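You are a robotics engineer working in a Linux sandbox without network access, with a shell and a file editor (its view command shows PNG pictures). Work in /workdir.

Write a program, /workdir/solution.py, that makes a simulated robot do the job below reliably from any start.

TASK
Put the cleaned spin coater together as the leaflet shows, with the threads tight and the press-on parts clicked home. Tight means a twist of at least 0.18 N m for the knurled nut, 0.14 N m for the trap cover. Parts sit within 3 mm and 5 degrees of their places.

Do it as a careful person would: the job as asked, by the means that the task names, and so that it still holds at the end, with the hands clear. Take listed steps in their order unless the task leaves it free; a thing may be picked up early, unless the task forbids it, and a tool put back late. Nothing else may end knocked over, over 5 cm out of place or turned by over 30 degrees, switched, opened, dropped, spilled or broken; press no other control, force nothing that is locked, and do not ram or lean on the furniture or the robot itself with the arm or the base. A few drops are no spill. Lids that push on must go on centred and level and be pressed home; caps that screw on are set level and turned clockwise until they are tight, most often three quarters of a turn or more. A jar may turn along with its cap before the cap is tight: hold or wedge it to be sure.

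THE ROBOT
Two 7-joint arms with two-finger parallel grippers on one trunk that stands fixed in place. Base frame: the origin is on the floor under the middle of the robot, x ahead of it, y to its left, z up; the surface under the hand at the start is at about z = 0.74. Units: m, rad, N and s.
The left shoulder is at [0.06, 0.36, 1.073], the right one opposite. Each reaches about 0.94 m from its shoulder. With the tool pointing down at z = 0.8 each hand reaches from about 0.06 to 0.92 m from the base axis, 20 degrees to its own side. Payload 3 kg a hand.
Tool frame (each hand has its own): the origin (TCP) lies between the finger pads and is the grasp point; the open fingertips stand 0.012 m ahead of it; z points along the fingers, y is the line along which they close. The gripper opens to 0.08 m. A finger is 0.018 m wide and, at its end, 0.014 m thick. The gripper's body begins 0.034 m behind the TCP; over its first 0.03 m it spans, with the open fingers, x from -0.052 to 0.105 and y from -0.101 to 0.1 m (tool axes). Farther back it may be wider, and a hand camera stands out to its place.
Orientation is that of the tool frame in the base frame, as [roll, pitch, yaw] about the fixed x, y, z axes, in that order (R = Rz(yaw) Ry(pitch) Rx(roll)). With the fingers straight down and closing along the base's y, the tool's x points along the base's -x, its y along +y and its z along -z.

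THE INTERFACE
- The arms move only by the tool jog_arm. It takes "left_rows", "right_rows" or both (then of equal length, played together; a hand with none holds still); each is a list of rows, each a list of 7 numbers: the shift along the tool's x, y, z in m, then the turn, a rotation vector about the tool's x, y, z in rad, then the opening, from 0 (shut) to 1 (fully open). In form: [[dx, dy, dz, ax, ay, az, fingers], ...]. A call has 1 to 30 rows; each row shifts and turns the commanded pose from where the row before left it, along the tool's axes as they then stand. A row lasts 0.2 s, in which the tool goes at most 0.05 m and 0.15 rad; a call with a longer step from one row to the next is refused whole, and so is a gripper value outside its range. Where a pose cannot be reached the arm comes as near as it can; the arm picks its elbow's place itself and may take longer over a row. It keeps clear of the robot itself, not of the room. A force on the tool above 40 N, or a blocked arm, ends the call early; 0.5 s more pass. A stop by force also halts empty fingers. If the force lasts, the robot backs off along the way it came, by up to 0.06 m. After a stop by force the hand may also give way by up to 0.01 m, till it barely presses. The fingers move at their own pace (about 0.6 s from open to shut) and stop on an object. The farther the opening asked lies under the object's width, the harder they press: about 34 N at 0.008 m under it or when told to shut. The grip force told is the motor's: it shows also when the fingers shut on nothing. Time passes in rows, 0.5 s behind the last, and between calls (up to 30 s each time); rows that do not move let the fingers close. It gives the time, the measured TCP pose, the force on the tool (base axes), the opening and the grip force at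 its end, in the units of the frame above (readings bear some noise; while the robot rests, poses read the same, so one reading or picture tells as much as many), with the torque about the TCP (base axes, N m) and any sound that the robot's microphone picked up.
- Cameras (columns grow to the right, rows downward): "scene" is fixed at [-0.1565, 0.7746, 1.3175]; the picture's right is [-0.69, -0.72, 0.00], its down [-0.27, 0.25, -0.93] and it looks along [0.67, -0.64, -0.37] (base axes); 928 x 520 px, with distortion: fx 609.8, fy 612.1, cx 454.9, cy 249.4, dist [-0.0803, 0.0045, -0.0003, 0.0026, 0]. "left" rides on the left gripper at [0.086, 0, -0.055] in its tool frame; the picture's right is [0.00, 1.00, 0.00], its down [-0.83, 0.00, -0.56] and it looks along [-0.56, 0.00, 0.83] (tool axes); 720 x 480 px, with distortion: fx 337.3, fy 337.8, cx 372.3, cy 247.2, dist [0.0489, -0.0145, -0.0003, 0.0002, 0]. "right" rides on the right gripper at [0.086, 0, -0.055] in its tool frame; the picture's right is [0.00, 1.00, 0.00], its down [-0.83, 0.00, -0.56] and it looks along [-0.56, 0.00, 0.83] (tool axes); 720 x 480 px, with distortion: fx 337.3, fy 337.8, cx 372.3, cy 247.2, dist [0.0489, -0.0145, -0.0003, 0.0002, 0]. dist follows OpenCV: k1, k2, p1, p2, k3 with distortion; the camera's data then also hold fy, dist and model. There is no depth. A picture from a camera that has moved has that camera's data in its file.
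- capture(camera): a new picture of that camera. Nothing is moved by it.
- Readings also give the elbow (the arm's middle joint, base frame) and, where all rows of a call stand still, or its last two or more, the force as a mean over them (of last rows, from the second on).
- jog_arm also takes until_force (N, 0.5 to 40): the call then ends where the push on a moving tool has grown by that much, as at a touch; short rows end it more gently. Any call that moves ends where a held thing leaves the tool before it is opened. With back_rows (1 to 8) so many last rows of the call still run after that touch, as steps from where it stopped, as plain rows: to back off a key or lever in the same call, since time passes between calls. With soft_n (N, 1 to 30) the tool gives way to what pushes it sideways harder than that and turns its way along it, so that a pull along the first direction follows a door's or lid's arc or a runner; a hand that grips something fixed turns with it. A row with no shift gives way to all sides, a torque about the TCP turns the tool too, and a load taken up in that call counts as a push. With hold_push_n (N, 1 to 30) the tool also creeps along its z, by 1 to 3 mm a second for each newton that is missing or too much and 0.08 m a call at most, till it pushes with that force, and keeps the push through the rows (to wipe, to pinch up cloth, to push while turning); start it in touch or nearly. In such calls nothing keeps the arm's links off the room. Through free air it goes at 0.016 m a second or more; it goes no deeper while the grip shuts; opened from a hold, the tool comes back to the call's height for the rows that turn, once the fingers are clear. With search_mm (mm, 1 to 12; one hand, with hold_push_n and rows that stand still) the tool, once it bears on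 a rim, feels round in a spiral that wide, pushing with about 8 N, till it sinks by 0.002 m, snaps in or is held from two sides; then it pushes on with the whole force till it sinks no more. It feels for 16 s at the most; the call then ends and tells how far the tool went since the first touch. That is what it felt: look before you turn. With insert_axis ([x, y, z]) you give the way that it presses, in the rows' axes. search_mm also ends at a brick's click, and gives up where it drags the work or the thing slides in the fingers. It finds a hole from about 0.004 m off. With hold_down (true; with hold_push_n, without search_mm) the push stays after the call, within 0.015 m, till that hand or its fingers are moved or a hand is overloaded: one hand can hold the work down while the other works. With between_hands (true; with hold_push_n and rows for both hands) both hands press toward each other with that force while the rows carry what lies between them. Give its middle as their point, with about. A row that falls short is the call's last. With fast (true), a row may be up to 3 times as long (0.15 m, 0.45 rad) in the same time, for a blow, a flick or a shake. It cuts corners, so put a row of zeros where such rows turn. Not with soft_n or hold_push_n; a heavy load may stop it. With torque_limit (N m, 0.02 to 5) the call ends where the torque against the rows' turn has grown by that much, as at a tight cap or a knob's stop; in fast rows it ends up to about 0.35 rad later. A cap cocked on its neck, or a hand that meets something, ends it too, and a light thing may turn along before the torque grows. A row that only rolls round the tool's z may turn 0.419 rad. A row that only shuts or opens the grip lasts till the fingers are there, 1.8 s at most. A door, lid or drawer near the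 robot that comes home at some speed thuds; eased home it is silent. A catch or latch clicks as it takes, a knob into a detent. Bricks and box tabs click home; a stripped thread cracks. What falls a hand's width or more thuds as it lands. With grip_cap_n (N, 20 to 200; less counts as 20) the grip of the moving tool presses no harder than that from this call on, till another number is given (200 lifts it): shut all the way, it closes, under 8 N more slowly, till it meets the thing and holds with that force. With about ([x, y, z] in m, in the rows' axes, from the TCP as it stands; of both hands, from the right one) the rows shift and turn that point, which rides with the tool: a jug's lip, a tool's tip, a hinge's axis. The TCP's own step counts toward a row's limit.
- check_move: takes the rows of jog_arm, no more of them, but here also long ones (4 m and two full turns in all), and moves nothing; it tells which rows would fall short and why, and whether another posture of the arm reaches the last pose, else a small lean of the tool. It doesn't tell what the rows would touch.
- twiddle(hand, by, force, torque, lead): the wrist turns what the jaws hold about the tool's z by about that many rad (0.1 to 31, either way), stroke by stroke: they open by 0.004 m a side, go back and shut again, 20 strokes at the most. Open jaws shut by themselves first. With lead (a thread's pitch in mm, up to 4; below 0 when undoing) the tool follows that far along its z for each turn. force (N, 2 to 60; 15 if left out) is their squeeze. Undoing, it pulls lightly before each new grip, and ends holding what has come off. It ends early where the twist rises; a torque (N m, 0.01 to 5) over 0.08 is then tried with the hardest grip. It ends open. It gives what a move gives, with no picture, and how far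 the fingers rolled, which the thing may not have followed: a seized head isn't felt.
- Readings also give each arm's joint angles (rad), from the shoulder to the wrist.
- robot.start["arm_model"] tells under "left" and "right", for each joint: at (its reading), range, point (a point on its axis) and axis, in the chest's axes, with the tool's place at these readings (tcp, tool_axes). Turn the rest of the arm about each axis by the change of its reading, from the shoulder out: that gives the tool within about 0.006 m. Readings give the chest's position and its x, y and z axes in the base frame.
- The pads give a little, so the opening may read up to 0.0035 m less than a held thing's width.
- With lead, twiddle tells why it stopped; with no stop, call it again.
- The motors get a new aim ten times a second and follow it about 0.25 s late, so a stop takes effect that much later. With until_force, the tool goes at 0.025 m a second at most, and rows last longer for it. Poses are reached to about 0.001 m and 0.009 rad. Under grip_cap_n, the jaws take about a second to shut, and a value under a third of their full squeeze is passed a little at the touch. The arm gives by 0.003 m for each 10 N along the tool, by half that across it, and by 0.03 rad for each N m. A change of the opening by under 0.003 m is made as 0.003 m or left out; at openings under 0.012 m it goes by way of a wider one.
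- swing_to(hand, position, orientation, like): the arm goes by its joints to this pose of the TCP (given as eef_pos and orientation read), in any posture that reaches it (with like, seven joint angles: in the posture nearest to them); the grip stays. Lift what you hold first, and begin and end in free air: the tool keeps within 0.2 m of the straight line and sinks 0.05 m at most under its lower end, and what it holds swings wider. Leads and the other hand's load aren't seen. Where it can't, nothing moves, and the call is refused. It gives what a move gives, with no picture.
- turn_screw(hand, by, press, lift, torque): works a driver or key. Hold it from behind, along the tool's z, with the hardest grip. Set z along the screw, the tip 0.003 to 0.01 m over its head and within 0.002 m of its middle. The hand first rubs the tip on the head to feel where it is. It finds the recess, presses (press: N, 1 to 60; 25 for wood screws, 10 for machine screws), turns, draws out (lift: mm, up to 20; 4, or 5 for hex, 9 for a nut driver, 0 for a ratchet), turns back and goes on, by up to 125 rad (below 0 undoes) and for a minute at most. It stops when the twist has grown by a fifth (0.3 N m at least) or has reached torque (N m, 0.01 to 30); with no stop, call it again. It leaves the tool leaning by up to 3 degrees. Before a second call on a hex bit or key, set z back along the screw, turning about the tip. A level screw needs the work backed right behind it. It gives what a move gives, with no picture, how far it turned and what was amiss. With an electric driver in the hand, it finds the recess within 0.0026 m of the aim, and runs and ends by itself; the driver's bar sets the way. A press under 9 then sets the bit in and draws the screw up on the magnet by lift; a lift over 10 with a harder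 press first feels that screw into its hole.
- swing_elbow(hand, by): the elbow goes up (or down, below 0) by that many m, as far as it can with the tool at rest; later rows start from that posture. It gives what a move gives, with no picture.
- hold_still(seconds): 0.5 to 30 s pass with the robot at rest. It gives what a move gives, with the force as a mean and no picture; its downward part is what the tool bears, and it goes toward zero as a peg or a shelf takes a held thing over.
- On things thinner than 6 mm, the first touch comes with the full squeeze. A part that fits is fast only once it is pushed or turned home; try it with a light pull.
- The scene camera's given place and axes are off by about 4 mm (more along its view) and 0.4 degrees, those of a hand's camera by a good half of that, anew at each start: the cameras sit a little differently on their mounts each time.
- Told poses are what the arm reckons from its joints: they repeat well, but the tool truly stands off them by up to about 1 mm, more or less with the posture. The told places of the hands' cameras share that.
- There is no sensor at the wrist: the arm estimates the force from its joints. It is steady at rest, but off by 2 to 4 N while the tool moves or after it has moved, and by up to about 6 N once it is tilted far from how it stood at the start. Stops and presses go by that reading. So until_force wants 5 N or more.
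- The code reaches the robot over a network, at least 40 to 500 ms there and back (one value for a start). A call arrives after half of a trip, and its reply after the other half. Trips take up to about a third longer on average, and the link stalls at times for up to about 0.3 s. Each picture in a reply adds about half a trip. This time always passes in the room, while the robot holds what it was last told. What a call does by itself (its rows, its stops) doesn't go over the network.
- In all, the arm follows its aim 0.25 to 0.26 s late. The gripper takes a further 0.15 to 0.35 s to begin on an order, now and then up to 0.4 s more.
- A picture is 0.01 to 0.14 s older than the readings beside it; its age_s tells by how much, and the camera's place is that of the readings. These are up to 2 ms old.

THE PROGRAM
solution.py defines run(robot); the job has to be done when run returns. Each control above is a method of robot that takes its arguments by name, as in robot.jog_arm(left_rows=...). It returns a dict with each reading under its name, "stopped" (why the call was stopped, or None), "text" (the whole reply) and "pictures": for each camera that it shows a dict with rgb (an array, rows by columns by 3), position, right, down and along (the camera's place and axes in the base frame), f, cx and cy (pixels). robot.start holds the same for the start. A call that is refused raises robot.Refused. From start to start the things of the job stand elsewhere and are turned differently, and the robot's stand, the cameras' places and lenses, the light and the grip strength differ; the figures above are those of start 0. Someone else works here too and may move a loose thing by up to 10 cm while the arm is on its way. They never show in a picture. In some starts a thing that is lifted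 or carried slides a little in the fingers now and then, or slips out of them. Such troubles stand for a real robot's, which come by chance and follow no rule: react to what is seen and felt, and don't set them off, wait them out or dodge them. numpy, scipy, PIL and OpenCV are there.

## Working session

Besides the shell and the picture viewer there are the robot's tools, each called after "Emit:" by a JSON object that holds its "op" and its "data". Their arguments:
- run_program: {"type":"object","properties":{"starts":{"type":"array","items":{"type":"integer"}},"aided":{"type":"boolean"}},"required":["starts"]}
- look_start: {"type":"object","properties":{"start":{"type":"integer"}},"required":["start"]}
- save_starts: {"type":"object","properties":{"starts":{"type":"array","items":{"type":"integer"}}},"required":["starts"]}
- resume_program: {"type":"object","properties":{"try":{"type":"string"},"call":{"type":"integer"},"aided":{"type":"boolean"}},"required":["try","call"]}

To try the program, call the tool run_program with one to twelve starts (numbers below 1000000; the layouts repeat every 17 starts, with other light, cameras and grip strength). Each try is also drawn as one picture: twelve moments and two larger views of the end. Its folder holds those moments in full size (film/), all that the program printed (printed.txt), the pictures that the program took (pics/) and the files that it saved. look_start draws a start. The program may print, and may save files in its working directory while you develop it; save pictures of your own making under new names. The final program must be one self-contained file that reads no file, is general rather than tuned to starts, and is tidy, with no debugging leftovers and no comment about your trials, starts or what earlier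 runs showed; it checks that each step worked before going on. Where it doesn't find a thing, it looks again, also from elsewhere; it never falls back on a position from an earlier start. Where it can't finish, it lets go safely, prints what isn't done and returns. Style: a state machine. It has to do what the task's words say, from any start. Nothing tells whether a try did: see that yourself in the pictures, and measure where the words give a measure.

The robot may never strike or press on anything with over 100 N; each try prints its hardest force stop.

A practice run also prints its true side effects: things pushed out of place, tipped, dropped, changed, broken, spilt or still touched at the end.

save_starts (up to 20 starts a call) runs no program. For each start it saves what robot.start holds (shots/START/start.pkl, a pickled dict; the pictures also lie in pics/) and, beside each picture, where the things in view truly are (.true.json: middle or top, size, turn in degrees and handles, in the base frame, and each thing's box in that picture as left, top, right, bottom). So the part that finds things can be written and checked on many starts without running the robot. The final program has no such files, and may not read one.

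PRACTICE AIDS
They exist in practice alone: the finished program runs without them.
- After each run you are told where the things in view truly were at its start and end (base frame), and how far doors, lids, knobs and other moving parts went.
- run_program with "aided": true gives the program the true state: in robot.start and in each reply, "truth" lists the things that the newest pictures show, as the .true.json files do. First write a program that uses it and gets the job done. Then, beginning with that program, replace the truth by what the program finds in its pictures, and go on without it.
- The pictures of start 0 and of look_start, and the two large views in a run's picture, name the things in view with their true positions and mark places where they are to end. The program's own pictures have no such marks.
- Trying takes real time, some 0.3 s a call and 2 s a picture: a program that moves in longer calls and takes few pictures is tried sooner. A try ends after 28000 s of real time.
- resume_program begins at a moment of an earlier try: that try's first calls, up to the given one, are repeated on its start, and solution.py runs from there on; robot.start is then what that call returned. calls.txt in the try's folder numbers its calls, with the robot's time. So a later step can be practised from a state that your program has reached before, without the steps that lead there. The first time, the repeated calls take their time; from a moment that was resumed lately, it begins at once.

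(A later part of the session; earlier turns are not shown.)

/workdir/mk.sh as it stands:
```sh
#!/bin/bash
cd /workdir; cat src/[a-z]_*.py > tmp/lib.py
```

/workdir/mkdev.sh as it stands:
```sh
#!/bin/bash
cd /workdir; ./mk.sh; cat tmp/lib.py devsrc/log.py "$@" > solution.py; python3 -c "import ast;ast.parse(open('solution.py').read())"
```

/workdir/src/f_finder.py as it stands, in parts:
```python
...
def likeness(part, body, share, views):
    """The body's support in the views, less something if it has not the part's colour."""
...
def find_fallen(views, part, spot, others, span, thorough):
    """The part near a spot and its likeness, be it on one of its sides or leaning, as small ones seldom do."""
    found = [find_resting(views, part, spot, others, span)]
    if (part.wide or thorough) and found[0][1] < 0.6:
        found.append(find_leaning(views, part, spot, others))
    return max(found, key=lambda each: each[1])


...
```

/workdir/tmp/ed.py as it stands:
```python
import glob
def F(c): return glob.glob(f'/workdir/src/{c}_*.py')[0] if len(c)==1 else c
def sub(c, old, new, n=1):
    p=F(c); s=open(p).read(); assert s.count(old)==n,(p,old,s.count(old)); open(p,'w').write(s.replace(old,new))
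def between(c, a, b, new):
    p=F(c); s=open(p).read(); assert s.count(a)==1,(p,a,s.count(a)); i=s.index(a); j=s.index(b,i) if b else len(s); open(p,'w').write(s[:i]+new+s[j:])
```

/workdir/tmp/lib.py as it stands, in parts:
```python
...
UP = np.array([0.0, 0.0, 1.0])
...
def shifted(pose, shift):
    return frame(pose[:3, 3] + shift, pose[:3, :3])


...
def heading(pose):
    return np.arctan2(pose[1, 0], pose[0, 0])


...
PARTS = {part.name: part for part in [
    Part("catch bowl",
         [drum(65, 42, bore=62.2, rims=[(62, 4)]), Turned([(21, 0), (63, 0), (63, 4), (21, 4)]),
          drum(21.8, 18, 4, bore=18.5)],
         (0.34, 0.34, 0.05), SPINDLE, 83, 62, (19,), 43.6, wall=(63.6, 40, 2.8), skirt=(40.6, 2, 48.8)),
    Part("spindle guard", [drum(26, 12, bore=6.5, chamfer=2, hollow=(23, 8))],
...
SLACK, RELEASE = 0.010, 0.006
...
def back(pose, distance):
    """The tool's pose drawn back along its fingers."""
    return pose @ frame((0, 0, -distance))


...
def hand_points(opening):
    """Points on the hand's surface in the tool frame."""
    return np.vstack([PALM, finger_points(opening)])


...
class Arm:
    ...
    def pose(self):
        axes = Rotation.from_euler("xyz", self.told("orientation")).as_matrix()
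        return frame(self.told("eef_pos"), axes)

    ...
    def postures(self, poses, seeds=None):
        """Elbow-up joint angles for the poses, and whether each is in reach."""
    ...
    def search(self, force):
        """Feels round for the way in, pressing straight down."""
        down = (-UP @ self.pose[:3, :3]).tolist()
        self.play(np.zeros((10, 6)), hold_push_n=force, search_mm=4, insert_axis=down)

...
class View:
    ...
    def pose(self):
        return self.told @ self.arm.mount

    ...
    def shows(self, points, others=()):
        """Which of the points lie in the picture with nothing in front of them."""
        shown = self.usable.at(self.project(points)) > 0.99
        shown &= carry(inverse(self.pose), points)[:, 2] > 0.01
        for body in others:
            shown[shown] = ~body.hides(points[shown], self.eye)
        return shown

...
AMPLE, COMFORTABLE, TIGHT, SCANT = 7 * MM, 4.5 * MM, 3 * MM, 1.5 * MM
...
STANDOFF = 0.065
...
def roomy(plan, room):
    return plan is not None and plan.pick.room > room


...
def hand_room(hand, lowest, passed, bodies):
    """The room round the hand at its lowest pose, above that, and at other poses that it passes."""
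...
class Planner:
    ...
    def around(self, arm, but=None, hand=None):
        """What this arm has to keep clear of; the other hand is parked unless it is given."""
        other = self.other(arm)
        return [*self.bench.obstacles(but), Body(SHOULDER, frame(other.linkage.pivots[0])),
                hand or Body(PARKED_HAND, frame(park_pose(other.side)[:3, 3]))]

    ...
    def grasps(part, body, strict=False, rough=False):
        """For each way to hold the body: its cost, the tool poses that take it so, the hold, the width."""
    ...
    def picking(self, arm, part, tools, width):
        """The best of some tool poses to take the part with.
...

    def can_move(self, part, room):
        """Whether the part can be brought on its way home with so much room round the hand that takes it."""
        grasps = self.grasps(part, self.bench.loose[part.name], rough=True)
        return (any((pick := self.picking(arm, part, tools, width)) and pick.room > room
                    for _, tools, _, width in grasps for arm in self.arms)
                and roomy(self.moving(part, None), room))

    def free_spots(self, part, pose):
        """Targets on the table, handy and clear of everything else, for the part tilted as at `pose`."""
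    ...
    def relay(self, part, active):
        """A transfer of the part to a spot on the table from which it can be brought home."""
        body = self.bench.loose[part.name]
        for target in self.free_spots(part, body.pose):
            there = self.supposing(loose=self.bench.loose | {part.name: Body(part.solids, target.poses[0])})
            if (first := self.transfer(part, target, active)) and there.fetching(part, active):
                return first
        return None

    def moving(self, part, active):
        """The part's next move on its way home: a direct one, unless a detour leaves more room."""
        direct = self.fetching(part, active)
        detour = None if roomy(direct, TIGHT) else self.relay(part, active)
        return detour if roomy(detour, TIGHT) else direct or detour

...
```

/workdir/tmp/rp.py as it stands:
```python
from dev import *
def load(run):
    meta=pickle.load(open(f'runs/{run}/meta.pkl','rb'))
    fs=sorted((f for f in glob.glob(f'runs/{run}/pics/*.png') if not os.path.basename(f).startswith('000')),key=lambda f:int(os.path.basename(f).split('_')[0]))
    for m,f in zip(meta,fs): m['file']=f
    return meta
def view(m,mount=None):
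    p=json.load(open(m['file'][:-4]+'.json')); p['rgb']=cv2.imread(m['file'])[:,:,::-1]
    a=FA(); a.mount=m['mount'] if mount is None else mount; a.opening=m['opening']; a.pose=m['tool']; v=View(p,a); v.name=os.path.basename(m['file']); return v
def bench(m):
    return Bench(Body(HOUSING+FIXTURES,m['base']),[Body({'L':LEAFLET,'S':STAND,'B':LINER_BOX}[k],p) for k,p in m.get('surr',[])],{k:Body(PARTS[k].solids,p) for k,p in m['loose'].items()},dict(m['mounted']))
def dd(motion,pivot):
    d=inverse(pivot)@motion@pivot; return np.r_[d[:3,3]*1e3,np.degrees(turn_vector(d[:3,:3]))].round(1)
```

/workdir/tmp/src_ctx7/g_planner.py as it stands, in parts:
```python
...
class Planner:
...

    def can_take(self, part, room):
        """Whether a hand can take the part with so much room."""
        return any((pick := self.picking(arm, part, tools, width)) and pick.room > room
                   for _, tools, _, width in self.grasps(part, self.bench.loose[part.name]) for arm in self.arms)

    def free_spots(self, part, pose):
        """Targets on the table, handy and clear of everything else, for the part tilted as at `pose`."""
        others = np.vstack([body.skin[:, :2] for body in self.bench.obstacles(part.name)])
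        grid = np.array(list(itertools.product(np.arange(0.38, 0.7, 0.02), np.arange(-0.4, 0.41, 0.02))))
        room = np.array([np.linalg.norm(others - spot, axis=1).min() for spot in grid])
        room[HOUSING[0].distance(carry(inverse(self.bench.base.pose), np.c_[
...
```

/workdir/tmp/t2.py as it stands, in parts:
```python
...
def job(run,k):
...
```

```bash
cd /workdir && cat > tmp/u6.py <<'EOF'
from t2 import *
j,M=job('031_start128',329); pl=j.planner; part=PARTS['syringe head']; b=j.bench; body=b.loose[part.name]; j.steps=[part]
print(b.base.pose[:3,3],np.degrees(heading(b.base.pose)),[ (np.rint(x.pose[:3,3]*1e3),round(np.degrees(heading(x.pose)))) for x in b.surroundings])
G=list(pl.grasps(part,body,rough=True)); print(len(G))
hand=None
for c,t_,h,w in G:
    for tool in t_:
        bodies=pl.around(j.arms[0],part.name); hand=hand_points(w+SLACK)
        r=hand_room(hand,tool,[back(tool,.02),back(tool,.04),shifted(tool,.06*UP),back(tool,STANDOFF)],bodies)
        if r>0.001:
            print('%.1f'%(c*1e3),'z',tool[:3,2].round(2),'x',tool[:3,0].round(2),'w %.0f room %.1f'%(w*1e3,r*1e3),[ (a.postures([tool])[1][0], bool(pl.picking(a,part,[tool],w))) for a in j.arms])
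EOF
timeout 550 python3 tmp/u6.py; ls runs 2>/dev/null | tail -3; ls
```

```text
[0.58 0.14 0.74] -87.28272610828478 [(array([ 831., -144.,  740.]), 1), (array([ 760., -162.,  740.]), 90), (array([950., 630., 740.]), 92)]
727
2.5 z [-0.41  0.1  -0.91] x [-0.88  0.22  0.42] w 29 room 2.0 [(np.True_, False), (np.False_, False)]
3.4 z [-0.41  0.1  -0.91] x [-0.88  0.22  0.42] w 29 room 5.0 [(np.True_, False), (np.False_, False)]
3.5 z [-0.56  0.14 -0.82] x [-0.79  0.2   0.57] w 29 room 2.0 [(np.False_, False), (np.False_, False)]
3.5 z [-0.41  0.1  -0.91] x [ 0.88 -0.22 -0.42] w 29 room 2.0 [(np.True_, False), (np.False_, False)]
3.5 z [-0.56  0.14 -0.82] x [-0.79  0.2   0.57] w 29 room 5.8 [(np.False_, False), (np.False_, False)]
4.2 z [-0.42 -0.   -0.91] x [-0.91 -0.    0.42] w 31 room 6.5 [(np.True_, False), (np.False_, False)]
4.2 z [-0.42 -0.   -0.91] x [ 0.91  0.   -0.42] w 31 room 6.6 [(np.True_, False), (np.False_, False)]
4.4 z [-0.41  0.1  -0.91] x [ 0.88 -0.22 -0.42] w 29 room 5.0 [(np.True_, False), (np.False_, False)]
4.7 z [-0.56  0.14 -0.82] x [-0.79  0.2   0.57] w 29 room 4.1 [(np.False_, False), (np.False_, False)]
4.8 z [-0.57 -0.   -0.82] x [-0.82 -0.    0.57] w 31 room 7.0 [(np.False_, False), (np.False_, False)]
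4.8 z [-0.55 -0.15 -0.82] x [-0.79 -0.21  0.57] w 32 room 3.5 [(np.False_, False), (np.False_, False)]
4.8 z [-0.55  0.15 -0.82] x [-0.79  0.21  0.57] w 29 room 1.0 [(np.False_, False), (np.False_, False)]
5.1 z [-0.41  0.1  -0.91] x [-0.88  0.22  0.42] w 29 room 6.5 [(np.True_, False), (np.False_, False)]
5.5 z [-0.44 -0.04 -0.9 ] x [-0.89  0.14  0.43] w 29 room 1.5 [(np.True_, False), (np.False_, False)]
5.5 z [-0.27 -0.06 -0.96] x [ 0.96 -0.13 -0.26] w 29 room 1.3 [(np.True_, False), (np.False_, False)]
5.5 z [-0.44 -0.04 -0.9 ] x [-0.89  0.14  0.43] w 29 room 4.7 [(np.True_, False), (np.False_, False)]
5.5 z [-0.27 -0.06 -0.96] x [ 0.96 -0.13 -0.26] w 29 room 1.0 [(np.True_, False), (np.False_, False)]
5.5 z [-0.44 -0.04 -0.9 ] x [-0.89  0.14  0.43] w 29 room 7.0 [(np.True_, False), (np.False_, False)]
5.5 z [-0.27 -0.06 -0.96] x [ 0.96 -0.13 -0.26] w 29 room 2.6 [(np.True_, False), (np.False_, False)]
5.5 z [-0.44 -0.04 -0.9 ] x [-0.89  0.14  0.43] w 29 room 7.0 [(np.True_, False), (np.False_, False)]
5.5 z [-0.27 -0.06 -0.96] x [ 0.96 -0.13 -0.26] w 29 room 5.1 [(np.True_, False), (np.False_, False)]
6.1 z [-0.41  0.1  -0.91] x [ 0.88 -0.22 -0.42] w 29 room 7.0 [(np.True_, False), (np.False_, False)]
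6.1 z [-0.25  0.06 -0.97] x [ 0.94 -0.24 -0.26] w 29 room 2.0 [(np.True_, False), (np.False_, False)]
6.4 z [-0.44 -0.04 -0.9 ] x [-0.89  0.14  0.43] w 29 room 7.0 [(np.True_, False), (np.False_, False)]
6.5 z [-0.44 -0.04 -0.9 ] x [ 0.89 -0.14 -0.43] w 29 room 1.5 [(np.True_, False), (np.False_, False)]
6.5 z [-0.44 -0.04 -0.9 ] x [ 0.89 -0.14 -0.43] w 29 room 4.7 [(np.True_, False), (np.False_, False)]
6.5 z [-0.58 -0.01 -0.81] x [-0.8   0.14  0.58] w 29 room 4.6 [(np.False_, False), (np.False_, False)]
6.5 z [-0.44 -0.04 -0.9 ] x [ 0.89 -0.14 -0.43] w 29 room 7.0 [(np.True_, False), (np.False_, False)]
6.5 z [-0.58 -0.01 -0.81] x [-0.8   0.14  0.58] w 29 room 4.8 [(np.False_, False), (np.False_, False)]
6.5 z [-0.44 -0.04 -0.9 ] x [ 0.89 -0.14 -0.43] w 29 room 7.0 [(np.True_, False), (np.False_, False)]
6.5 z [-0.58 -0.01 -0.81] x [-0.8   0.14  0.58] w 29 room 1.3 [(np.False_, False), (np.False_, False)]
6.5 z [-0.51  0.29 -0.81] x [-0.77  0.26  0.58] w 29 room 1.4 [(np.False_, False), (np.False_, False)]
7.1 z [-0.27 -0.06 -0.96] x [ 0.96 -0.13 -0.26] w 29 room 7.0 [(np.True_, False), (np.False_, False)]
7.4 z [-0.44 -0.04 -0.9 ] x [ 0.89 -0.14 -0.43] w 29 room 7.0 [(np.True_, False), (np.False_, False)]
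8.8 z [-0.27 -0.06 -0.96] x [ 0.96 -0.13 -0.26] w 29 room 7.0 [(np.True_, False), (np.False_, False)]
9.9 z [-0.51  0.29 -0.81] x [-0.77  0.26  0.58] w 29 room 5.4 [(np.False_, False), (np.False_, False)]
031_start130
031_start131
031_start133
build.sh
devsrc
mk.sh
mkdev.sh
pics
runs
shots
solution.py
src
src_ctx11
src_ctx12_before
src_ctx8
src_ctx9
start0
tmp
```

```bash
cd /workdir && cat src/a_geometry.py src/c_catalogue.py
```

```text
import copy
import itertools
from collections import Counter
from dataclasses import dataclass, field, replace
from enum import Enum, auto

import cv2
import numpy as np
from scipy import fft
from scipy.spatial.transform import Rotation

MM = 1e-3
UP = np.array([0.0, 0.0, 1.0])


# --------------------------------------------------------------------------------------
# Frames
# --------------------------------------------------------------------------------------

def turn(vector):
    """Rotation matrix of a rotation vector."""
    return cv2.Rodrigues(np.asarray(vector, float))[0]


def turn_vector(matrix):
    return Rotation.from_matrix(matrix).as_rotvec()


def frame(position=(0, 0, 0), rotation=None):
    pose = np.eye(4)
    pose[:3, 3] = position
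    if rotation is not None:
        pose[:3, :3] = rotation
    return pose


def upright(x, y, z, yaw=0.0):
    return frame((x, y, z), turn(yaw * UP))


def shifted(pose, shift):
    return frame(pose[:3, 3] + shift, pose[:3, :3])


def inverse(pose):
    return frame(-pose[:3, 3] @ pose[:3, :3], pose[:3, :3].T)


def carry(pose, points):
    """Points given in the frame `pose`, expressed in its parent frame."""
    return np.asarray(points) @ pose[:3, :3].T + pose[:3, 3]


def unit(vectors):
    return vectors / np.maximum(np.linalg.norm(vectors, axis=-1, keepdims=True), 1e-12)


def wrap(angle):
    return (angle + np.pi) % (2 * np.pi) - np.pi


def heading(pose):
    return np.arctan2(pose[1, 0], pose[0, 0])


def roll_pitch_yaw(pose):
    yaw = heading(pose)
    rest = turn(-yaw * UP) @ pose[:3, :3]
    return [float(np.arctan2(-rest[1, 2], rest[1, 1])), float(np.arctan2(-rest[2, 0], rest[0, 0])), float(yaw)]


def angle_between(a, b):
    return np.arctan2(np.linalg.norm(np.cross(a, b)), np.dot(a, b))


def turn_onto(a, b):
    """The smallest rotation that takes direction a to direction b."""
    return turn(unit(np.cross(a, b)) * angle_between(a, b))


# --------------------------------------------------------------------------------------
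# The coater's parts and the things around them. Lengths are in mm, heights from the foot.
# --------------------------------------------------------------------------------------

def drum(radius, top, foot=0, bore=0, chamfer=0, hollow=None, rims=(), **more):
    """A cylinder or tube, with the rims that it has anyway and some more.

    `hollow` is the radius and the depth of a recess in its foot.
    """
    inner, depth = hollow or (bore, 0)
    own = [(inner, foot), (radius, foot), (radius, top - chamfer), (radius - chamfer, top), (bore, top)]
    section = own + [(bore, foot + depth), (inner, foot + depth)] * bool(hollow)
    return Turned(section, [rim for rim in sorted(set(own)) + list(rims) if rim[0] > 0], **more)


def chuck(radius, grooves):
    marks = [(middle + side, 22.2) for middle in grooves for side in (-0.5, 0.5)]
    return [drum(radius, 22, 15, marks=marks), drum(9.4, 15, hollow=(4.4, 12))]


TABLE = 0.74
DECK = 63
SPINDLE, POST, KNOB_SHAFT = (-58, 0), (47, 0), (110, -66)
JAR_RING, TRAP, SMALL_PEG, MEDIUM_PEG = (110, -12), (110, 58), (47, -60), (47, 62)

HOUSING = [Block((-139, -89, 6), (139, 89, DECK - 0.5))]
FIXTURES = [
    drum(18, 83, DECK, at=SPINDLE, chamfer=2), drum(5.9, 95, 83, at=SPINDLE),
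    drum(4, 108, 95, at=SPINDLE, chamfer=1), drum(12.9, 113, DECK, at=POST),
    Block((42, -5, 113), (52, 5, 187)), drum(4, 203.5, 187, at=POST, chamfer=1),
    drum(24, 75, DECK, bore=21, rims=[(21, DECK)], at=JAR_RING),
    drum(14.4, 71.3, DECK, at=TRAP),
    drum(2.9, 85.6, 72, at=TRAP, chamfer=0.8), drum(7, 65, DECK, at=KNOB_SHAFT),
    drum(2.9, 77, 65, at=KNOB_SHAFT, chamfer=0.8),
    drum(4, 75, DECK, at=SMALL_PEG, chamfer=1), drum(4, 75, DECK, at=MEDIUM_PEG, chamfer=1)]

LEAFLET = [Block((0, -210, 0), (1, 210, 312), lean=np.radians(29))]
LEAFLET_FOOT = [Block((0, -210, 0), (1, 210, 1))]
BESIDE_LEAFLET = [Block((0, low, 0), (1, low + 100, 1)) for low in (-320, 220)]
STAND = [Block((-54, -24, 0), (54, 24, 27))]
LINER_BOX = [Block((-90, -54.5, 0), (90, 54.5, 60))]


@dataclass(eq=False)
class Part:
    """A part, where it belongs and how it is handled."""

    name: str
    solids: list
    tint: tuple           # how much lighter than the table it looks, at least and at most, and how much redder
    place: tuple          # in the base's frame
    mouth: float          # height of its foot over the table as it meets what takes it
    seat: float           # the same when it is home
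    grips: tuple          # heights over its foot at which the fingers may take it
    width: float          # between the fingers
    host: str = None      # the part that takes it, if not the base
    rests: float = None   # height of its foot before it is pressed or screwed home
    wall: tuple = None    # radius, height and thickness of a wall that may be pinched
    skirt: tuple = None   # the same for a pinch from the foot's side
    clicks: bool = False
    swings: bool = False  # it goes along with the dispense arm, which has play on its post
    pitch: float = 0.0
    tight: float = 0.0    # N m
    offsets: tuple = ()   # places along a bar at which it may be taken
    tube: bool = False    # both of its ends look alike

    def __post_init__(self):
        self.rests = self.rests or self.seat
        self.home = frame(np.array([*self.place, self.seat]) * MM)
        skin = Body(self.solids, np.eye(4)).skin
        outline = np.c_[np.hypot(skin[:, 0], skin[:, 1]), skin[:, 2]]
        (self.radius, self.height), self.size = outline.max(0), np.ptp(skin, axis=0).max()
        self.wide = self.size > 0.08
        self.stances = [standing(Body(self.solids, frame(rotation=turn((0, slope, 0))))).pose
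                        for slope in ([0] if self.wide else hull_slopes(outline))]

    def radii(self, heights):
        """Its outer radius at each of the heights."""
        radii = np.arange(0, self.radius, 0.25 * MM)
        points = np.stack(np.broadcast_arrays(radii, 0, heights[:, None]), -1).reshape(-1, 3)
        inside = np.min([solid.distance(points) for solid in self.solids], axis=0) < 0
        return (inside.reshape(-1, len(radii)) * radii).max(1)


def hull_slopes(outline):
    """The slopes, from 0 at the foot to pi at the top, of the sides on which a turned body can rest."""
    hull = cv2.convexHull(np.vstack([outline, outline * (-1, 1)]).astype(np.float32))[:, 0]
    sides = np.roll(hull, -1, 0) - hull
    return sorted({round(abs(np.arctan2(rise, run)), 3) for run, rise in sides if np.hypot(run, rise) > 6.5 * MM})


PARTS = {part.name: part for part in [
    Part("catch bowl",
         [drum(65, 42, bore=62.2, rims=[(62, 4)]), Turned([(21, 0), (63, 0), (63, 4), (21, 4)]),
          drum(21.8, 18, 4, bore=18.5)],
         (0.34, 0.34, 0.05), SPINDLE, 83, 62, (19,), 43.6, wall=(63.6, 40, 2.8), skirt=(40.6, 2, 48.8)),
    Part("spindle guard", [drum(26, 12, bore=6.5, chamfer=2, hollow=(23, 8))],
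         (0.4, 0.75, -0.15), SPINDLE, 87, 75.3, (14,), 52),
    Part("large chuck", chuck(25, (7.5, 14.9, 21.2)),
         (-2, -0.6, 0.04), SPINDLE, 108, 95.6, (22,), 50, rests=97.3, clicks=True),
    Part("fragment adapter", [drum(28.8, 10, bore=2.5, hollow=(25.6, 6), marks=[(4.3, 10.7), (5.9, 10.7)])],
         (0.3, 0.6, -0.07), SPINDLE, 118, 111.6, (13.5,), 57.6, host="large chuck"),
    Part("splash ring",
         [Turned([(58, 0), (61.5, 0), (61.5, 7), (67, 7), (67, 10), (62, 10), (45.5, 26), (45.5, 39),
                  (42, 39), (42, 25), (58, 9)],
                 [(57.5, 0), (61.3, 1), (67, 7), (67, 10), (45.5, 26), (45.5, 39), (42, 38.5)])],
         (0.1, 0.1, 0.02), SPINDLE, 104, 97.8, (), 0, host="catch bowl",
         wall=(43.75, 41.5, 3.5), skirt=(59.5, -6.8, 4)),
    Part("lid",
         [drum(46.9, 9.5, 6, bore=8), Turned([(38, 0), (41.5, 0), (41.5, 6), (38, 6)], [(38, 0), (41.5, 0)]),
          drum(15, 26.5, 10, bore=8)],
         (-0.84, -0.84, 0.1), SPINDLE, 137, 131, (24,), 30, host="splash ring", skirt=(39.75, -7.8, 3.5)),
    Part("speed knob", [drum(11.7, 17.6, hollow=(3.4, 12))],
         (-0.6, -0.43, 0.94), KNOB_SHAFT, 77, 64.5, (16, 20), 23.4, rests=65.8, clicks=True),
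    Part("waste jar",
         [Turned([(0, 0), (19, 0), (20, 1), (20, 34), (14, 40), (14, 50), (0, 50)],
                 [(19.3, 0), (20, 15.3), (20, 29), (20, 34), (14, 50)])],
         (-0.47, 0, 0.4), JAR_RING, 75, 62.8, (32, 36), 40),
    Part("bronze element", [drum(9, 24, bore=3.4)],
         (-0.7, -0.25, 0.35), TRAP, 86, 71, (20, 25), 18, tube=True),
    Part("vent cap", [drum(18, 12, hollow=(14.5, 8)), drum(3, 18, 12)],
         (0.35, 0.7, -0.1), JAR_RING, 113, 104.5, (13.5,), 36, host="waste jar", rests=105.7, clicks=True),
    Part("trap cover", [drum(18.5, 42, hollow=(15, 39))],
         (0, 0.55, -0.09), TRAP, 72, 63, (38,), 37, rests=67.5, pitch=1.5, tight=0.14),
    Part("small chuck", [drum(7.5, 22, hollow=(4.4, 12), marks=[(r, 22.2) for r in (1.7, 2.7, 4, 5, 5.9)])],
         (-1.8, -0.6, 0.02), SMALL_PEG, 75, 63, (21, 26), 15),
    Part("medium chuck", chuck(16, (4.8, 9.55, 13.55)),
         (-1.8, -0.3, 0.05), MEDIUM_PEG, 75, 63, (22, 26), 32),
    Part("post sleeve", [drum(12.5, 58, bore=7.8)],
         (-0.4, 0.4, -0.02), POST, 187, 113, (60,), 25, tube=True),
    Part("dispense arm", [Block((-119, -14, 0), (14, 14, 16), [(0, 5.3, True), (-105, 4.3, False)])],
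         (-1.4, -1.4, 0.13), POST, 203.5, 171, (14,), 28, offsets=(-8, -24, -44, -64, -84, -104)),
    Part("knurled nut", [drum(13.3, 16, 7.5, bore=4), drum(9, 7.5, bore=4)],
         (0.1, 0.4, 0.03), POST, 203.5, 187, (15,), 26.6, rests=194.5, pitch=1.25, tight=0.18),
    Part("syringe filter", [drum(3.7, 27), drum(15.1, 34, 27), drum(7.1, 44, 35, bore=3.4)],
         (0.4, 0.5, 0.02), SPINDLE, 187, 161.2, (37.5,), 30, host="dispense arm", swings=True),
    Part("resist syringe",
         [Turned([(0, 0), (2.7, 0), (2.7, 8), (11, 12), (11, 73.6), (0, 73.6)],
                 [(2.7, 0), (11, 12), (11, 73.6)],
                 [(11, h + side) for h in (23.5, 33.5, 43.5, 53.5) for side in (-0.4, 0.4)])],
         (-0.5, -0.4, 0.6), SPINDLE, 205, 197, (45, 58, 32, 66), 22, host="syringe filter", rests=199,
         clicks=True, swings=True),
    Part("syringe head", [drum(14.5, 14.7, hollow=(11.4, 8)), drum(3, 22.2, 15.5)],
         (-1.8, -0.55, 0.08), SPINDLE, 271, 263, (13.5,), 29, host="resist syringe", rests=269, clicks=True)]}
```

```bash
cd /workdir && cat src/d_arm.py src/e_vision.py
```

```text
# --------------------------------------------------------------------------------------
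# Arms
# --------------------------------------------------------------------------------------

FULL_OPENING, NARROWEST = 0.08, 0.0125
SLACK, RELEASE = 0.010, 0.006
DOWN = np.diag([-1.0, 1.0, -1.0])
GAZE = np.array([-0.56, 0, 0.83])   # the way that a hand's camera looks, in the tool frame


class Setback(Exception):
    """A step did not go as planned."""


def tool_axes(yaw, tilt=0.0):
    """Fingers down. At yaw 0 the camera is toward the robot; a tilt raises the camera."""
    return turn(yaw * UP) @ turn((0, tilt, 0)) @ DOWN


def back(pose, distance):
    """The tool's pose drawn back along its fingers."""
    return pose @ frame((0, 0, -distance))


def lean_and_yaw(axes):
    """Splits the tool's axes into a lean from straight down and a roll about the fingers."""
    lean = turn_onto(-UP, axes[:, 2])
    return turn_vector(lean), heading(lean.T @ axes @ DOWN)


def slab(xs, ys, zs, spacing=6):
    sides = [np.linspace(low, high, int(abs(high - low) / spacing) + 2 if high != low else 1)
             for low, high in (xs, ys, zs)]
    return np.stack(np.meshgrid(*sides), -1).reshape(-1, 3) * MM


PALM = np.vstack([
    slab((-20, 20), (-102, 102), (-34, -34)), slab((-22, 22), (-102, 102), (-70, -70), 11),
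    slab((-52, -30), (-15, 15), (-40, -40)), slab((78, 107), (-13, 13), (-44, -44)),
    slab((20, 107), (-10, 10), (-68, -68)), slab((-22, 22), (-102, 102), (-105, -105), 11),
    *(circle(r * MM, z * MM * UP)[0] for r, z in ((32, -95), (44, -110), (44, -125), (70, -135),
                                                  (90, -140), (90, -200)))])
HAND_SOLIDS = [Block((-21, -102, -115), (21, 102, -34)), Block((-52, -15, -83), (-30, 15, -40)),
               Block((78, -13, -80), (107, 13, -44)), Block((20, -10, -80), (107, 10, -68)),
               drum(44, -95, -135), drum(90, -135, -320)]
PAD = slab((-9, 9), (0, 0), (-6, 12), 1)


def finger_points(opening):
    half = opening / 2 / MM
    finger = np.vstack([slab((-wide, wide), (half, half + thick), (z, z), 4) for z, wide, thick
                        in ((12, 9, 14), (2, 9, 16.5), (-6, 9.5, 19), (-14, 10, 21.5), (-24, 10, 26))])
    return np.vstack([finger, finger * (1, -1, 1)])


def hand_points(opening):
    """Points on the hand's surface in the tool frame."""
    return np.vstack([PALM, finger_points(opening)])


def hand_body(pose, opening):
    """The hand with the wrist behind it, as something in the way."""
    half = opening / 2 / MM
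    fingers = [Block((-wide, min(sides), low), (wide, max(sides), high))
               for wide, thick, low, high in ((9, 17, -6, 12), (10, 27, -34, -6))
               for sides in ((half, half + thick), (-half, -half - thick))]
    return Body(HAND_SOLIDS + fingers, pose)


class Linkage:
    """An arm's joints, to tell beforehand which poses it reaches."""

    MARGINS = (0.2, 0.15, 0.2, 0.58, 0.2, 0.12, 0.4), (-0.2, -0.15, -0.2, -0.07, -0.2, -0.12, -0.35)

    def __init__(self, model, chest):
        self.rest = np.array(model["at"])
        self.low, self.high = np.array(model["range"]).T + self.MARGINS
        self.pivots = carry(chest, model["point"])
        self.axes = unit(np.array(model["axis"]) @ chest[:3, :3].T)
        self.tool = chest @ frame(model["tcp"], np.transpose(model["tool_axes"]))

    def forward(self, joints):
        """Tool position and axes, and the joints' pivots and axes, for rows of angles."""
        spin, shift = np.tile(np.eye(3), (len(joints), 1, 1)), np.zeros((len(joints), 3))
        pivots, axes = [], []
        for pivot, axis, angle in zip(self.pivots, self.axes, (joints - self.rest).T):
            pivots.append(spin @ pivot + shift)
            axes.append(spin @ axis)
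            spin = spin @ Rotation.from_rotvec(angle[:, None] * axis).as_matrix()
            shift = pivots[-1] - spin @ pivot
        return (spin @ self.tool[:3, 3] + shift, spin @ self.tool[:3, :3],
                np.stack(pivots, 1), np.stack(axes, 1))

    def poses(self, joints):
        return list(map(frame, *self.forward(joints)[:2]))

    def solve(self, poses, seeds):
        """Joint angles near the seeds, and whether they reach the poses well inside the stops."""
        joints = np.clip(seeds, self.low, self.high)
        for _ in range(40):
            position, spin, pivots, axes = self.forward(joints)
            error = np.c_[poses[:, :3, 3] - position,
                          0.3 * turn_vector(poses[:, :3, :3] @ spin.transpose(0, 2, 1))]
            slope = np.concatenate([np.cross(axes, position[:, None] - pivots), 0.3 * axes], 2)
            normal = slope.transpose(0, 2, 1) @ slope + 4e-4 * np.eye(6)
            step = (slope @ np.linalg.solve(normal, error[..., None]))[..., 0]
            step /= np.maximum(1, np.abs(step).max(1, keepdims=True) / 0.3)
            joints = np.clip(joints + step, self.low, self.high)
        return joints, np.linalg.norm(error, axis=1) < 0.5 * MM


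class Arm:
    """One arm with its gripper."""

    STEP, TURN = 0.045, 0.14

    def __init__(self, robot, hand, reading):
        self.robot, self.hand = robot, hand
        self.side = 1 if hand == "left" else -1
        self.reading = reading   # the latest one, shared by both arms
        chest = frame(reading["chest position"], np.transpose(reading["chest axes"]))
        self.linkage = Linkage(reading["arm_model"][hand], chest)
        self.asked = FULL_OPENING
        self.mount = np.eye(4)
        self.heard = ""

    def told(self, name):
        return np.array(self.reading[f"{self.hand}_{name}"], float)

    @property
    def pose(self):
        axes = Rotation.from_euler("xyz", self.told("orientation")).as_matrix()
        return frame(self.told("eef_pos"), axes)

    @property
    def opening(self):
        return float(self.told("opening"))

    def postures(self, poses, seeds=None):
        """Elbow-up joint angles for the poses, and whether each is in reach."""
        if seeds is None:
            seeds = []
            for pose in poses:
                x, y, _ = pose[:3, 3] - self.linkage.pivots[0]
                bearing = self.side * np.arctan2(y, x)
                roll = self.side * lean_and_yaw(pose[:3, :3])[1] - bearing
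                seeds.append((-bearing, 0.3, 0, 1.9, 0, 1.3, wrap(roll + np.pi / 4) - np.pi / 4))
        return self.linkage.solve(np.array(poses), np.array(seeds))

    def rows(self, poses, step):
        rows, here = [], self.pose
        for goal in poses:
            change = inverse(here) @ goal
            shift, spin = change[:3, 3], turn_vector(change[:3, :3])
            count = int(max(np.linalg.norm(shift) / step, np.linalg.norm(spin) / self.TURN)) + 1
            rows += [[*(shift @ turn(spin * i / count) / count), *(spin / count)] for i in range(count)]
            here = goal
        return rows

    def call(self, control, **arguments):
        """Calls one of the robot's controls; tells why it was stopped, if it was."""
        reply = control(**arguments)
        self.reading.update(reply)
        self.heard += reply.get("heard") or ""
        return reply.get("stopped")

    def play(self, rows, **options):
        """Runs the rows; tells why they were stopped, if they were."""
        rows = [[*map(float, row), self.asked / FULL_OPENING] for row in rows]
        for first in range(0, len(rows), 30):
            if stopped := self.call(self.robot.jog_arm, **{f"{self.hand}_rows": rows[first:first + 30]}, **options):
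                return stopped
        return None

    def move(self, *poses, step=STEP):
        """Goes through free air."""
        self.check(self.play(self.rows(poses, step) + [np.zeros(6)]), poses[-1])

    def nudge(self, goal):
        """Goes gently toward the goal, as far as that can be done."""
        self.play(self.rows([goal], 0.02), until_force=25)

    def swing(self, goal, posture):
        """Goes through free air, all joints in step.

        It does so in legs that are nearly straight, which leave the robot no other way to choose.
        """
        start = self.told("joint angles")
        for legs in range(int(np.abs(posture - start).max() / 2) + 1, 13):
            joints = np.linspace(start, posture, 2 * legs + 1)
            poses = np.array(self.linkage.poses(joints))
            places = poses[:, :3, 3]
            if np.linalg.norm(places[1::2] - (places[:-1:2] + places[2::2]) / 2, axis=1).max() < 0.025:
                break
        for middle, pose, angles in zip(poses[1::2], [*poses[2:-1:2], goal], joints[2::2]):
            try:
                self.check(self.call(self.robot.swing_to, hand=self.hand, position=pose[:3, 3].tolist(),
                                     orientation=roll_pitch_yaw(pose), like=angles.tolist()), pose)
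            except self.robot.Refused:
                self.move(middle, pose)

    def check(self, stopped, goal):
        miss = inverse(goal) @ self.pose
        if stopped:
            raise Setback(stopped)
        if np.linalg.norm(miss[:3, 3]) > 8 * MM or np.linalg.norm(turn_vector(miss[:3, :3])) > 0.05:
            raise Setback("the arm fell short")

    def feel(self, shift, force=8.0, step=5 * MM, via=()):
        """Shifts the tool slowly, by way of some other shifts; tells whether it met something."""
        *passed, goal = (shifted(self.pose, each) for each in (*via, shift))
        met = bool(self.play(self.rows([*passed, goal], step), until_force=force))
        short = (inverse(self.pose) @ goal)[:3, 3]
        if not met and np.linalg.norm(short) > 1.2 * MM:
            self.play([(*-short, 0, 0, 0)])
            return True
        return met

    def close_in(self, goal):
        """Brings the open fingers to the goal along their own axis, feeling over the last of the way."""
        self.move(back(goal, 0.03), step=0.02)
        self.feel((goal - self.pose)[:3, 3])
        if np.linalg.norm((goal - self.pose)[:3, 3]) > 3.5 * MM:
            raise Setback("something is in the fingers' way")

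    def press(self, force, depth):
        """Pushes straight down, ever harder, till a click is heard or the tool has sunk by `depth`.

        It gives way to what pushes it sideways, which would jam a part.
        """
        idle, start, asked = self.told("ft_force"), self.pose, np.zeros(3)
        while "snap" not in self.heard and asked[2] > -0.035 and (start - self.pose)[2, 3] < depth:
            load = self.told("ft_force") - idle
            if load[2] > force:
                break
            step = 0.15 * MM * (load * (1, 1, 0) - np.clip(force + 3 - load[2], 10, 28) * UP)
            asked += step
            if self.play([(*step @ start[:3, :3], 0, 0, 0)]):
                return
        self.play([(*((self.pose - start)[:3, 3] - asked) @ start[:3, :3], 0, 0, 0)])

    def search(self, force):
        """Feels round for the way in, pressing straight down."""
        down = (-UP @ self.pose[:3, :3]).tolist()
        self.play(np.zeros((10, 6)), hold_push_n=force, search_mm=4, insert_axis=down)

    def roll(self, angle, pace=0.4, **options):
        """Turns about the fingers; tells why it was stopped, if it was, and how far it got."""
        count, before = int(np.ceil(abs(angle) / pace - 1e-6)), self.pose
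        stopped = self.play([(0, 0, 0, 0, 0, angle / count)] * count, **options)
        return stopped, angle / 2 + wrap(heading(inverse(before) @ self.pose) - angle / 2)

    def ask_opening(self, width):
        """Sets the opening that the fingers take with the next move."""
        self.asked = float(np.clip(width, NARROWEST, FULL_OPENING))

    def open(self, width):
        self.ask_opening(width)
        self.play([np.zeros(6)])

    def shut(self):
        self.asked = 0.0
        self.play([np.zeros(6)])

    def grips(self, width):
        return self.asked == 0 and max(width - 5 * MM, 1.2 * MM) < self.opening < width + 2.5 * MM

    def look(self):
        self.call(self.robot.capture, camera=self.hand)
        return View(self.reading["pictures"][self.hand], self)


# --------------------------------------------------------------------------------------
# Pictures, and models held against their edges
# --------------------------------------------------------------------------------------

class Layer:
    """An image of real values, kept as whole numbers to spare memory."""

    def __init__(self, values, kind=np.int16):
        self.step = np.float32(max(np.abs(values).max(), 1e-6) / np.iinfo(kind).max)
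        self.steps = np.rint(values / self.step).astype(kind)

    @property
    def values(self):
        return self.steps * self.step

    def at(self, pixels):
        """Its values at any array of pixel positions."""
        flat, depth = np.asarray(pixels, np.float32).reshape(-1, 2), self.steps.shape[2:]
        rows = np.pad(flat, ((0, -len(flat) % 512 + 512), (0, 0))).reshape(-1, 512, 2)
        steps = cv2.remap(self.steps, rows, None, cv2.INTER_LINEAR)
        return steps.reshape(-1, *depth)[:len(flat)].reshape(pixels.shape[:-1] + depth) * self.step


def edge_field(image, floor):
    """Per pixel the direction of the edge as (cos, sin) of twice its angle, up to 1 long."""
    across, down = (cv2.Sobel(image, -1, *order, scale=1 / 8) for order in ((1, 0), (0, 1)))
    xx, yy, xy = (cv2.GaussianBlur(cv2.transform(a * b, np.ones((1, 3))), (0, 0), 0.6)
                  for a, b in ((across, across), (down, down), (across, down)))
    strength = np.sqrt(xx + yy) + 1e-6
    return np.dstack([yy - xx, -2 * xy]) / (strength * (strength + floor))[..., None]


def doubled(directions):
    x, y = np.moveaxis(unit(directions), -1, 0)
    return np.stack([x * x - y * y, 2 * x * y], -1)


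def finger_hulls(opening):
    """Corners of convex pieces that cover the fingers, in the tool frame."""
    half = opening / 2 / MM
    levels = [[(x, half + y, z) for x in (-wide, wide) for y in span] for z, wide, span
              in ((12.5, 9.5, (-0.3, 14.5)), (-6.5, 9.5, (-0.3, 18)), (-36, 12, (4, 40)))]
    return [np.array(low + high) * (1, side, 1) * MM
            for low, high in zip(levels, levels[1:]) for side in (-1, 1)]


class View:
    """A picture from a hand's camera, freed of distortion."""

    def __init__(self, picture, arm):
        self.arm = arm
        self.lens = np.array([[picture["f"], 0, picture["cx"]],
                              [0, picture.get("fy", picture["f"]), picture["cy"]], [0, 0, 1]])
        axes = np.transpose([picture["right"], picture["down"], picture["along"]])
        self.told = frame(picture["position"], Rotation.from_matrix(axes).as_matrix())
        self.tool = arm.pose
        rgb = np.asarray(picture["rgb"], np.float32)
        self.size = rgb.shape[1::-1]
        source, _ = cv2.initUndistortRectifyMap(self.lens, np.array(picture.get("dist", np.zeros(5))),
                                                None, self.lens, self.size, cv2.CV_32FC2)
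        image = cv2.GaussianBlur(cv2.remap(rgb, source, None, cv2.INTER_CUBIC), (0, 0), 0.6)
        self.grain = 3 + 2 * float(np.median(np.linalg.norm(np.diff(image, axis=1), axis=2)))
        usable = ((source > 0) & (source < np.array(self.size) - 1)).all(2).astype(np.uint8)
        for hull in finger_hulls(arm.opening):
            corners = self.project(carry(self.tool, hull))
            cv2.fillConvexPoly(usable, cv2.convexHull(np.rint(corners).astype(np.int32)), 0)
        usable = cv2.erode(usable, np.ones((5, 5)), borderValue=0)
        self.image, self.usable = Layer(image), Layer(usable, np.uint8)
        self.field = Layer(edge_field(image, self.grain) * usable[..., None])

    @property
    def pose(self):
        return self.told @ self.arm.mount

    @property
    def eye(self):
        return self.pose[:3, 3]

    def pixels(self, seen):
        """Pixel positions of points given in the camera's frame."""
        return seen @ self.lens[:2].T / np.maximum(seen[..., 2:], 5 * MM)

    def project(self, points):
        return self.pixels(carry(inverse(self.pose), points))

    def shows(self, points, others=()):
        """Which of the points lie in the picture with nothing in front of them."""
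        shown = self.usable.at(self.project(points)) > 0.99
        shown &= carry(inverse(self.pose), points)[:, 2] > 0.01
        for body in others:
            shown[shown] = ~body.hides(points[shown], self.eye)
        return shown

    def blurred(self, point, width):
        """A copy whose edges are smeared over this width, taken at the point's distance."""
        view, sigma = copy.copy(self), width * self.lens[0, 0] / np.linalg.norm(self.eye - point)
        view.field = Layer(cv2.GaussianBlur(self.field.values, (0, 0), sigma))
        return view

    def tint(self, body):
        """How much lighter and how much redder than its surroundings the body looks."""
        pixels = self.project(body.edges(self.eye)[0])
        middle = (pixels.min(0) + pixels.max(0)) / 2
        inside, around = np.zeros((2, *self.size[::-1]), np.uint8)
        cv2.fillConvexPoly(inside, cv2.convexHull(np.rint(0.8 * pixels + 0.2 * middle).astype(np.int32)), 1)
        cv2.circle(around, np.rint(middle).astype(int), int(1.5 * np.abs(pixels - middle).max() + 25), 1, -1)
        if not (inside.any() and (around > inside).any()):
            return 0.0, 0.0
        own, other = (np.median(self.image.steps[mask > 0], axis=0) * self.image.step + 2
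                      for mask in (inside, around > inside))
        red, green, _ = np.log(np.maximum(own, 1) / np.maximum(other, 1))
        return green, red - green


@dataclass
class Sight:
    """Some edges, and the view that is to show them."""

    view: View
    points: np.ndarray
    tangents: np.ndarray

    def trace(self, motions):
        """The edges' pixels and directions after one motion of the bodies, or each of many."""
        seen = np.swapaxes(inverse(self.view.pose) @ motions, -1, -2)
        pixels, ahead = (self.view.pixels(points @ seen[..., :3, :3] + seen[..., 3:, :3])
                         for points in (self.points, self.points + 0.1 * MM * self.tangents))
        return pixels, ahead - pixels

    def agreement(self, motions):
        """For each motion, how much the picture bears the edges out, summed over their points."""
        sums = []
        for some in np.array_split(motions, len(motions) * len(self.points) // 60000 + 1):
            pixels, directions = self.trace(some)
            aligned = (self.view.field.at(pixels) * doubled(directions)).sum(-1)
            sums.append(np.maximum(aligned, -0.1).sum(-1))
        return np.concatenate(sums)

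    def matches(self, motion, reach):
        """For each point the picture's edge nearby: its pixel, its normal and a weight."""
        pixels, directions = self.trace(motion)
        normals = unit(directions)[:, ::-1] * (1, -1)
        steps = np.arange(-reach - 0.75, reach + 0.76, 0.25)
        strip = self.view.image.at(pixels[:, None] + steps[:, None] * normals[:, None])
        slope = np.linalg.norm(strip[:, 4:] - strip[:, :-4], axis=2)
        before, here, after = slope[:, :-2], slope[:, 1:-1], slope[:, 2:]
        offsets = steps[3:-3] + 0.125 * (after - before) / np.maximum(2 * here - before - after, 1e-3)
        merit = here / (here + self.view.grain) * ((here >= before) & (here > after))
        best = np.arange(len(pixels)), (merit * np.exp(-0.5 * (steps[3:-3] / reach) ** 2)).argmax(1)
        found = pixels + np.clip(offsets[best], -reach, reach)[:, None] * normals
        aligned = (self.view.field.at(found) * doubled(directions)).sum(1)
        return found, normals, np.maximum(aligned, 0) * (merit[best] > 0)


def support(sights, motion=np.eye(4)):
    """The share of the visible edges that the pictures bear out."""
    count = sum(len(sight.points) for sight in sights)
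    return sum(sight.agreement(motion[None])[0] for sight in sights) / max(count, 30)


def fit(sights, motion, spreads, reaches=(2.5, 1.5, 1.25)):
    """Adjusts some values until the edges lie on those in the pictures.

    motion(values, sight) moves the sight's edges; `spreads` tells how far each value may be
    expected to lie from zero.
    """
    scaled = np.zeros(len(spreads))
    for reach in reaches if sights else ():
        matches = [sight.matches(motion(scaled * spreads, sight), reach) for sight in sights]
        trust = np.concatenate([weight for _, _, weight in matches])

        def misses(trial):
            return np.concatenate([((sight.trace(motion(trial * spreads, sight))[0] - found) * normals).sum(1)
                                   for sight, (found, normals, _) in zip(sights, matches)])

        miss = misses(scaled)
        slope = np.transpose([(misses(scaled + 0.01 * row) - miss) / 0.01 for row in np.eye(len(scaled))])
        step = np.zeros_like(scaled)
        for _ in range(8):
            weighted = slope.T * trust / (1 + ((miss + slope @ step) / (0.4 * reach)) ** 2)
            step = -np.linalg.solve(weighted @ slope + 4 * np.eye(len(step)), weighted @ miss + 4 * scaled)
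        scaled = scaled + step
    return scaled * spreads


def about(pivot, changes):
    """The motions that shift along and turn about the pivot's axes by six values each."""
    motions = np.tile(np.eye(4), (*changes.shape[:-1], 1, 1))
    motions[..., :3, :3] = Rotation.from_rotvec(changes[..., 3:]).as_matrix()
    motions[..., :3, 3] = changes[..., :3]
    return pivot @ motions @ inverse(pivot)


def freedom(x=0.0, y=0.0, z=0.0, roll=0.0, pitch=0.0, yaw=0.0):
    """Six values for `about`, of shifts in mm and turns in degrees."""
    return np.r_[np.array([x, y, z]) * MM, np.radians([roll, pitch, yaw])]


def sights_of(views, bodies, others=()):
    """For each view that shows any, the edges of the bodies that it shows."""
    sights = []
    for view in views:
        points, tangents = joined([body.edges(view.eye) for body in bodies])
        if (shown := view.shows(points, [*bodies, *others])).sum() > 5:
            sights.append(Sight(view, points[shown], tangents[shown]))
    return sights


def trials(sights, pivot, spans):
    """Motions about the pivot that cover the spans finely enough for these sights."""
    pace = min(np.linalg.norm(sight.view.eye - pivot[:3, 3]) for sight in sights) / 170
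    lever = max(np.linalg.norm(sight.points - pivot[:3, 3], axis=1).mean() for sight in sights)
    counts = np.minimum(np.ceil(spans * np.repeat([1, lever], 3) / pace), 14).astype(int)
    grid = itertools.product(*(np.linspace(-span, span, 2 * n + 1) for span, n in zip(spans, counts)))
    return about(pivot, np.array(list(grid)))


def evidence(sights, motions):
    """For each motion, what speaks for the edges: those borne out count for it, the others against."""
    return sum(sight.agreement(motions) - 0.3 * len(sight.points) for sight in sights)


def settle(views, bodies, others, spreads, spans=None, pivot=None):
    """The motion that brings the bodies onto their edges in the views, and its support.

    All motions within `spans` are tried first; the best one is then refined.
    """
    pivot = frame(bodies[0].centre) if pivot is None else pivot
    sights, rough = sights_of(views, bodies, others), np.eye(4)
    if sights and spans is not None:
        motions = trials(sights, pivot, spans)
        rough = motions[evidence(sights, motions).argmax()]
        pivot = rough @ pivot
        sights = sights_of(views, [body.moved(rough) for body in bodies], others)
    fine = about(pivot, fit(sights, lambda change, _: about(pivot, change), spreads))
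    return fine @ rough, support(sights, fine)


def fit_camera(arm, views, body):
    """Finds how the arm's camera really sits from its views of a known body."""
    spreads = np.r_[freedom(3, 3, 0.1, yaw=1), freedom(2, 2, 3, 0.25, 0.25, 0.25)]
    for _ in range(2):
        pivot = frame(body.centre)
        values = fit(sights_of(views, [body]),
                     lambda trial, sight: inverse(about(sight.view.pose, trial[6:])) @ about(pivot, trial[:6]),
                     spreads, (6, 4, 2.5, 1.5, 1.25))
        arm.mount = arm.mount @ about(np.eye(4), values[6:])
        body = body.moved(about(pivot, values[:6]))
    return body, support(sights_of(views, [body]))
```

```bash
cd /workdir && cd tmp && cat > e.py <<'EOF'
from ed import *
sub('f','''    """The part near a spot and its likeness, be it on one of its sides or leaning, as small ones seldom do."""''',
'''    """The part near a spot and its likeness. Small parts are tried leaning only in a thorough search."""''')
sub('g','''    def can_move(self, part, room):
        """Whether the part can be brought on its way home with so much room round the hand that takes it."""
        grasps = self.grasps(part, self.bench.loose[part.name], rough=True)
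        return (any((pick := self.picking(arm, part, tools, width)) and pick.room > room
                    for _, tools, _, width in grasps for arm in self.arms)
                and roomy(self.moving(part, None), room))
''','''    def can_take(self, part, room):
        """Whether the part can be taken in any way with so much room round the hand."""
        grasps = self.grasps(part, self.bench.loose[part.name], rough=True)
        return any((pick := self.picking(arm, part, tools, width)) and pick.room > room
                   for _, tools, _, width in grasps for arm in self.arms)

    def can_move(self, part, room):
        """Whether it can also be brought on its way home."""
        return self.can_take(part, room) and roomy(self.moving(part, None), room)
''')
sub('g','''        for target in self.free_spots(part, body.pose):
            there =''','''        for target in self.free_spots(part, body.pose) if self.can_take(part, SCANT) else ():
            there =''')
sub('a','''import copy
import itertools''','''"""Puts the spin coater together in the order that its leaflet shows.

The hands' cameras picture the table, and models of the base and of the parts are fitted to the
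edges in those pictures. A planner chooses hands, grasps and ways that keep clear of everything.
The job itself, at the end of the file, is a state machine that checks each step by sight, touch
or sound, and that looks again and plans anew after a setback.
"""
import copy
import itertools''')
EOF
python3 e.py && cd .. && ./mkdev.sh && ls runs | tail; ls -d 0*_* | tail -20; cat tmp/lg.sh; for s in 126 131 130 124; do echo == $s; grep -A14 "^INSERT syringe filter\|^INSERT resist syringe" 031_start$s/log.txt | grep "play\|mounted\|INSERT" | cut -c1-170; done
```

```text
030_start117
030_start118
031_start120
031_start121
031_start124
031_start126
031_start128
031_start130
031_start131
031_start133
#!/bin/bash
# lg.sh RUN pattern [after] [before] : compact log view
sed 's/deg \[[-0. ]*\]//; s/(\(left\|right\) hand)//; s/; the c.*$//; s/until_force/uf/; s/torque_limit/tl/; s/the torque grew by the amount asked/TQ/; s/  */ /g' runs/$1/log.txt | grep --no-group-separator -E -B${4:-0} -A${3:-0} "$2" | cut -c1-${W:-170}
== 126
== 131
== 130
== 124ls: cannot access '0*_*': No such file or directory
grep: 031_start126/log.txt: No such file or directory
grep: 031_start131/log.txt: No such file or directory
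grep: 031_start130/log.txt: No such file or directory
grep: 031_start124/log.txt: No such file or directory
```

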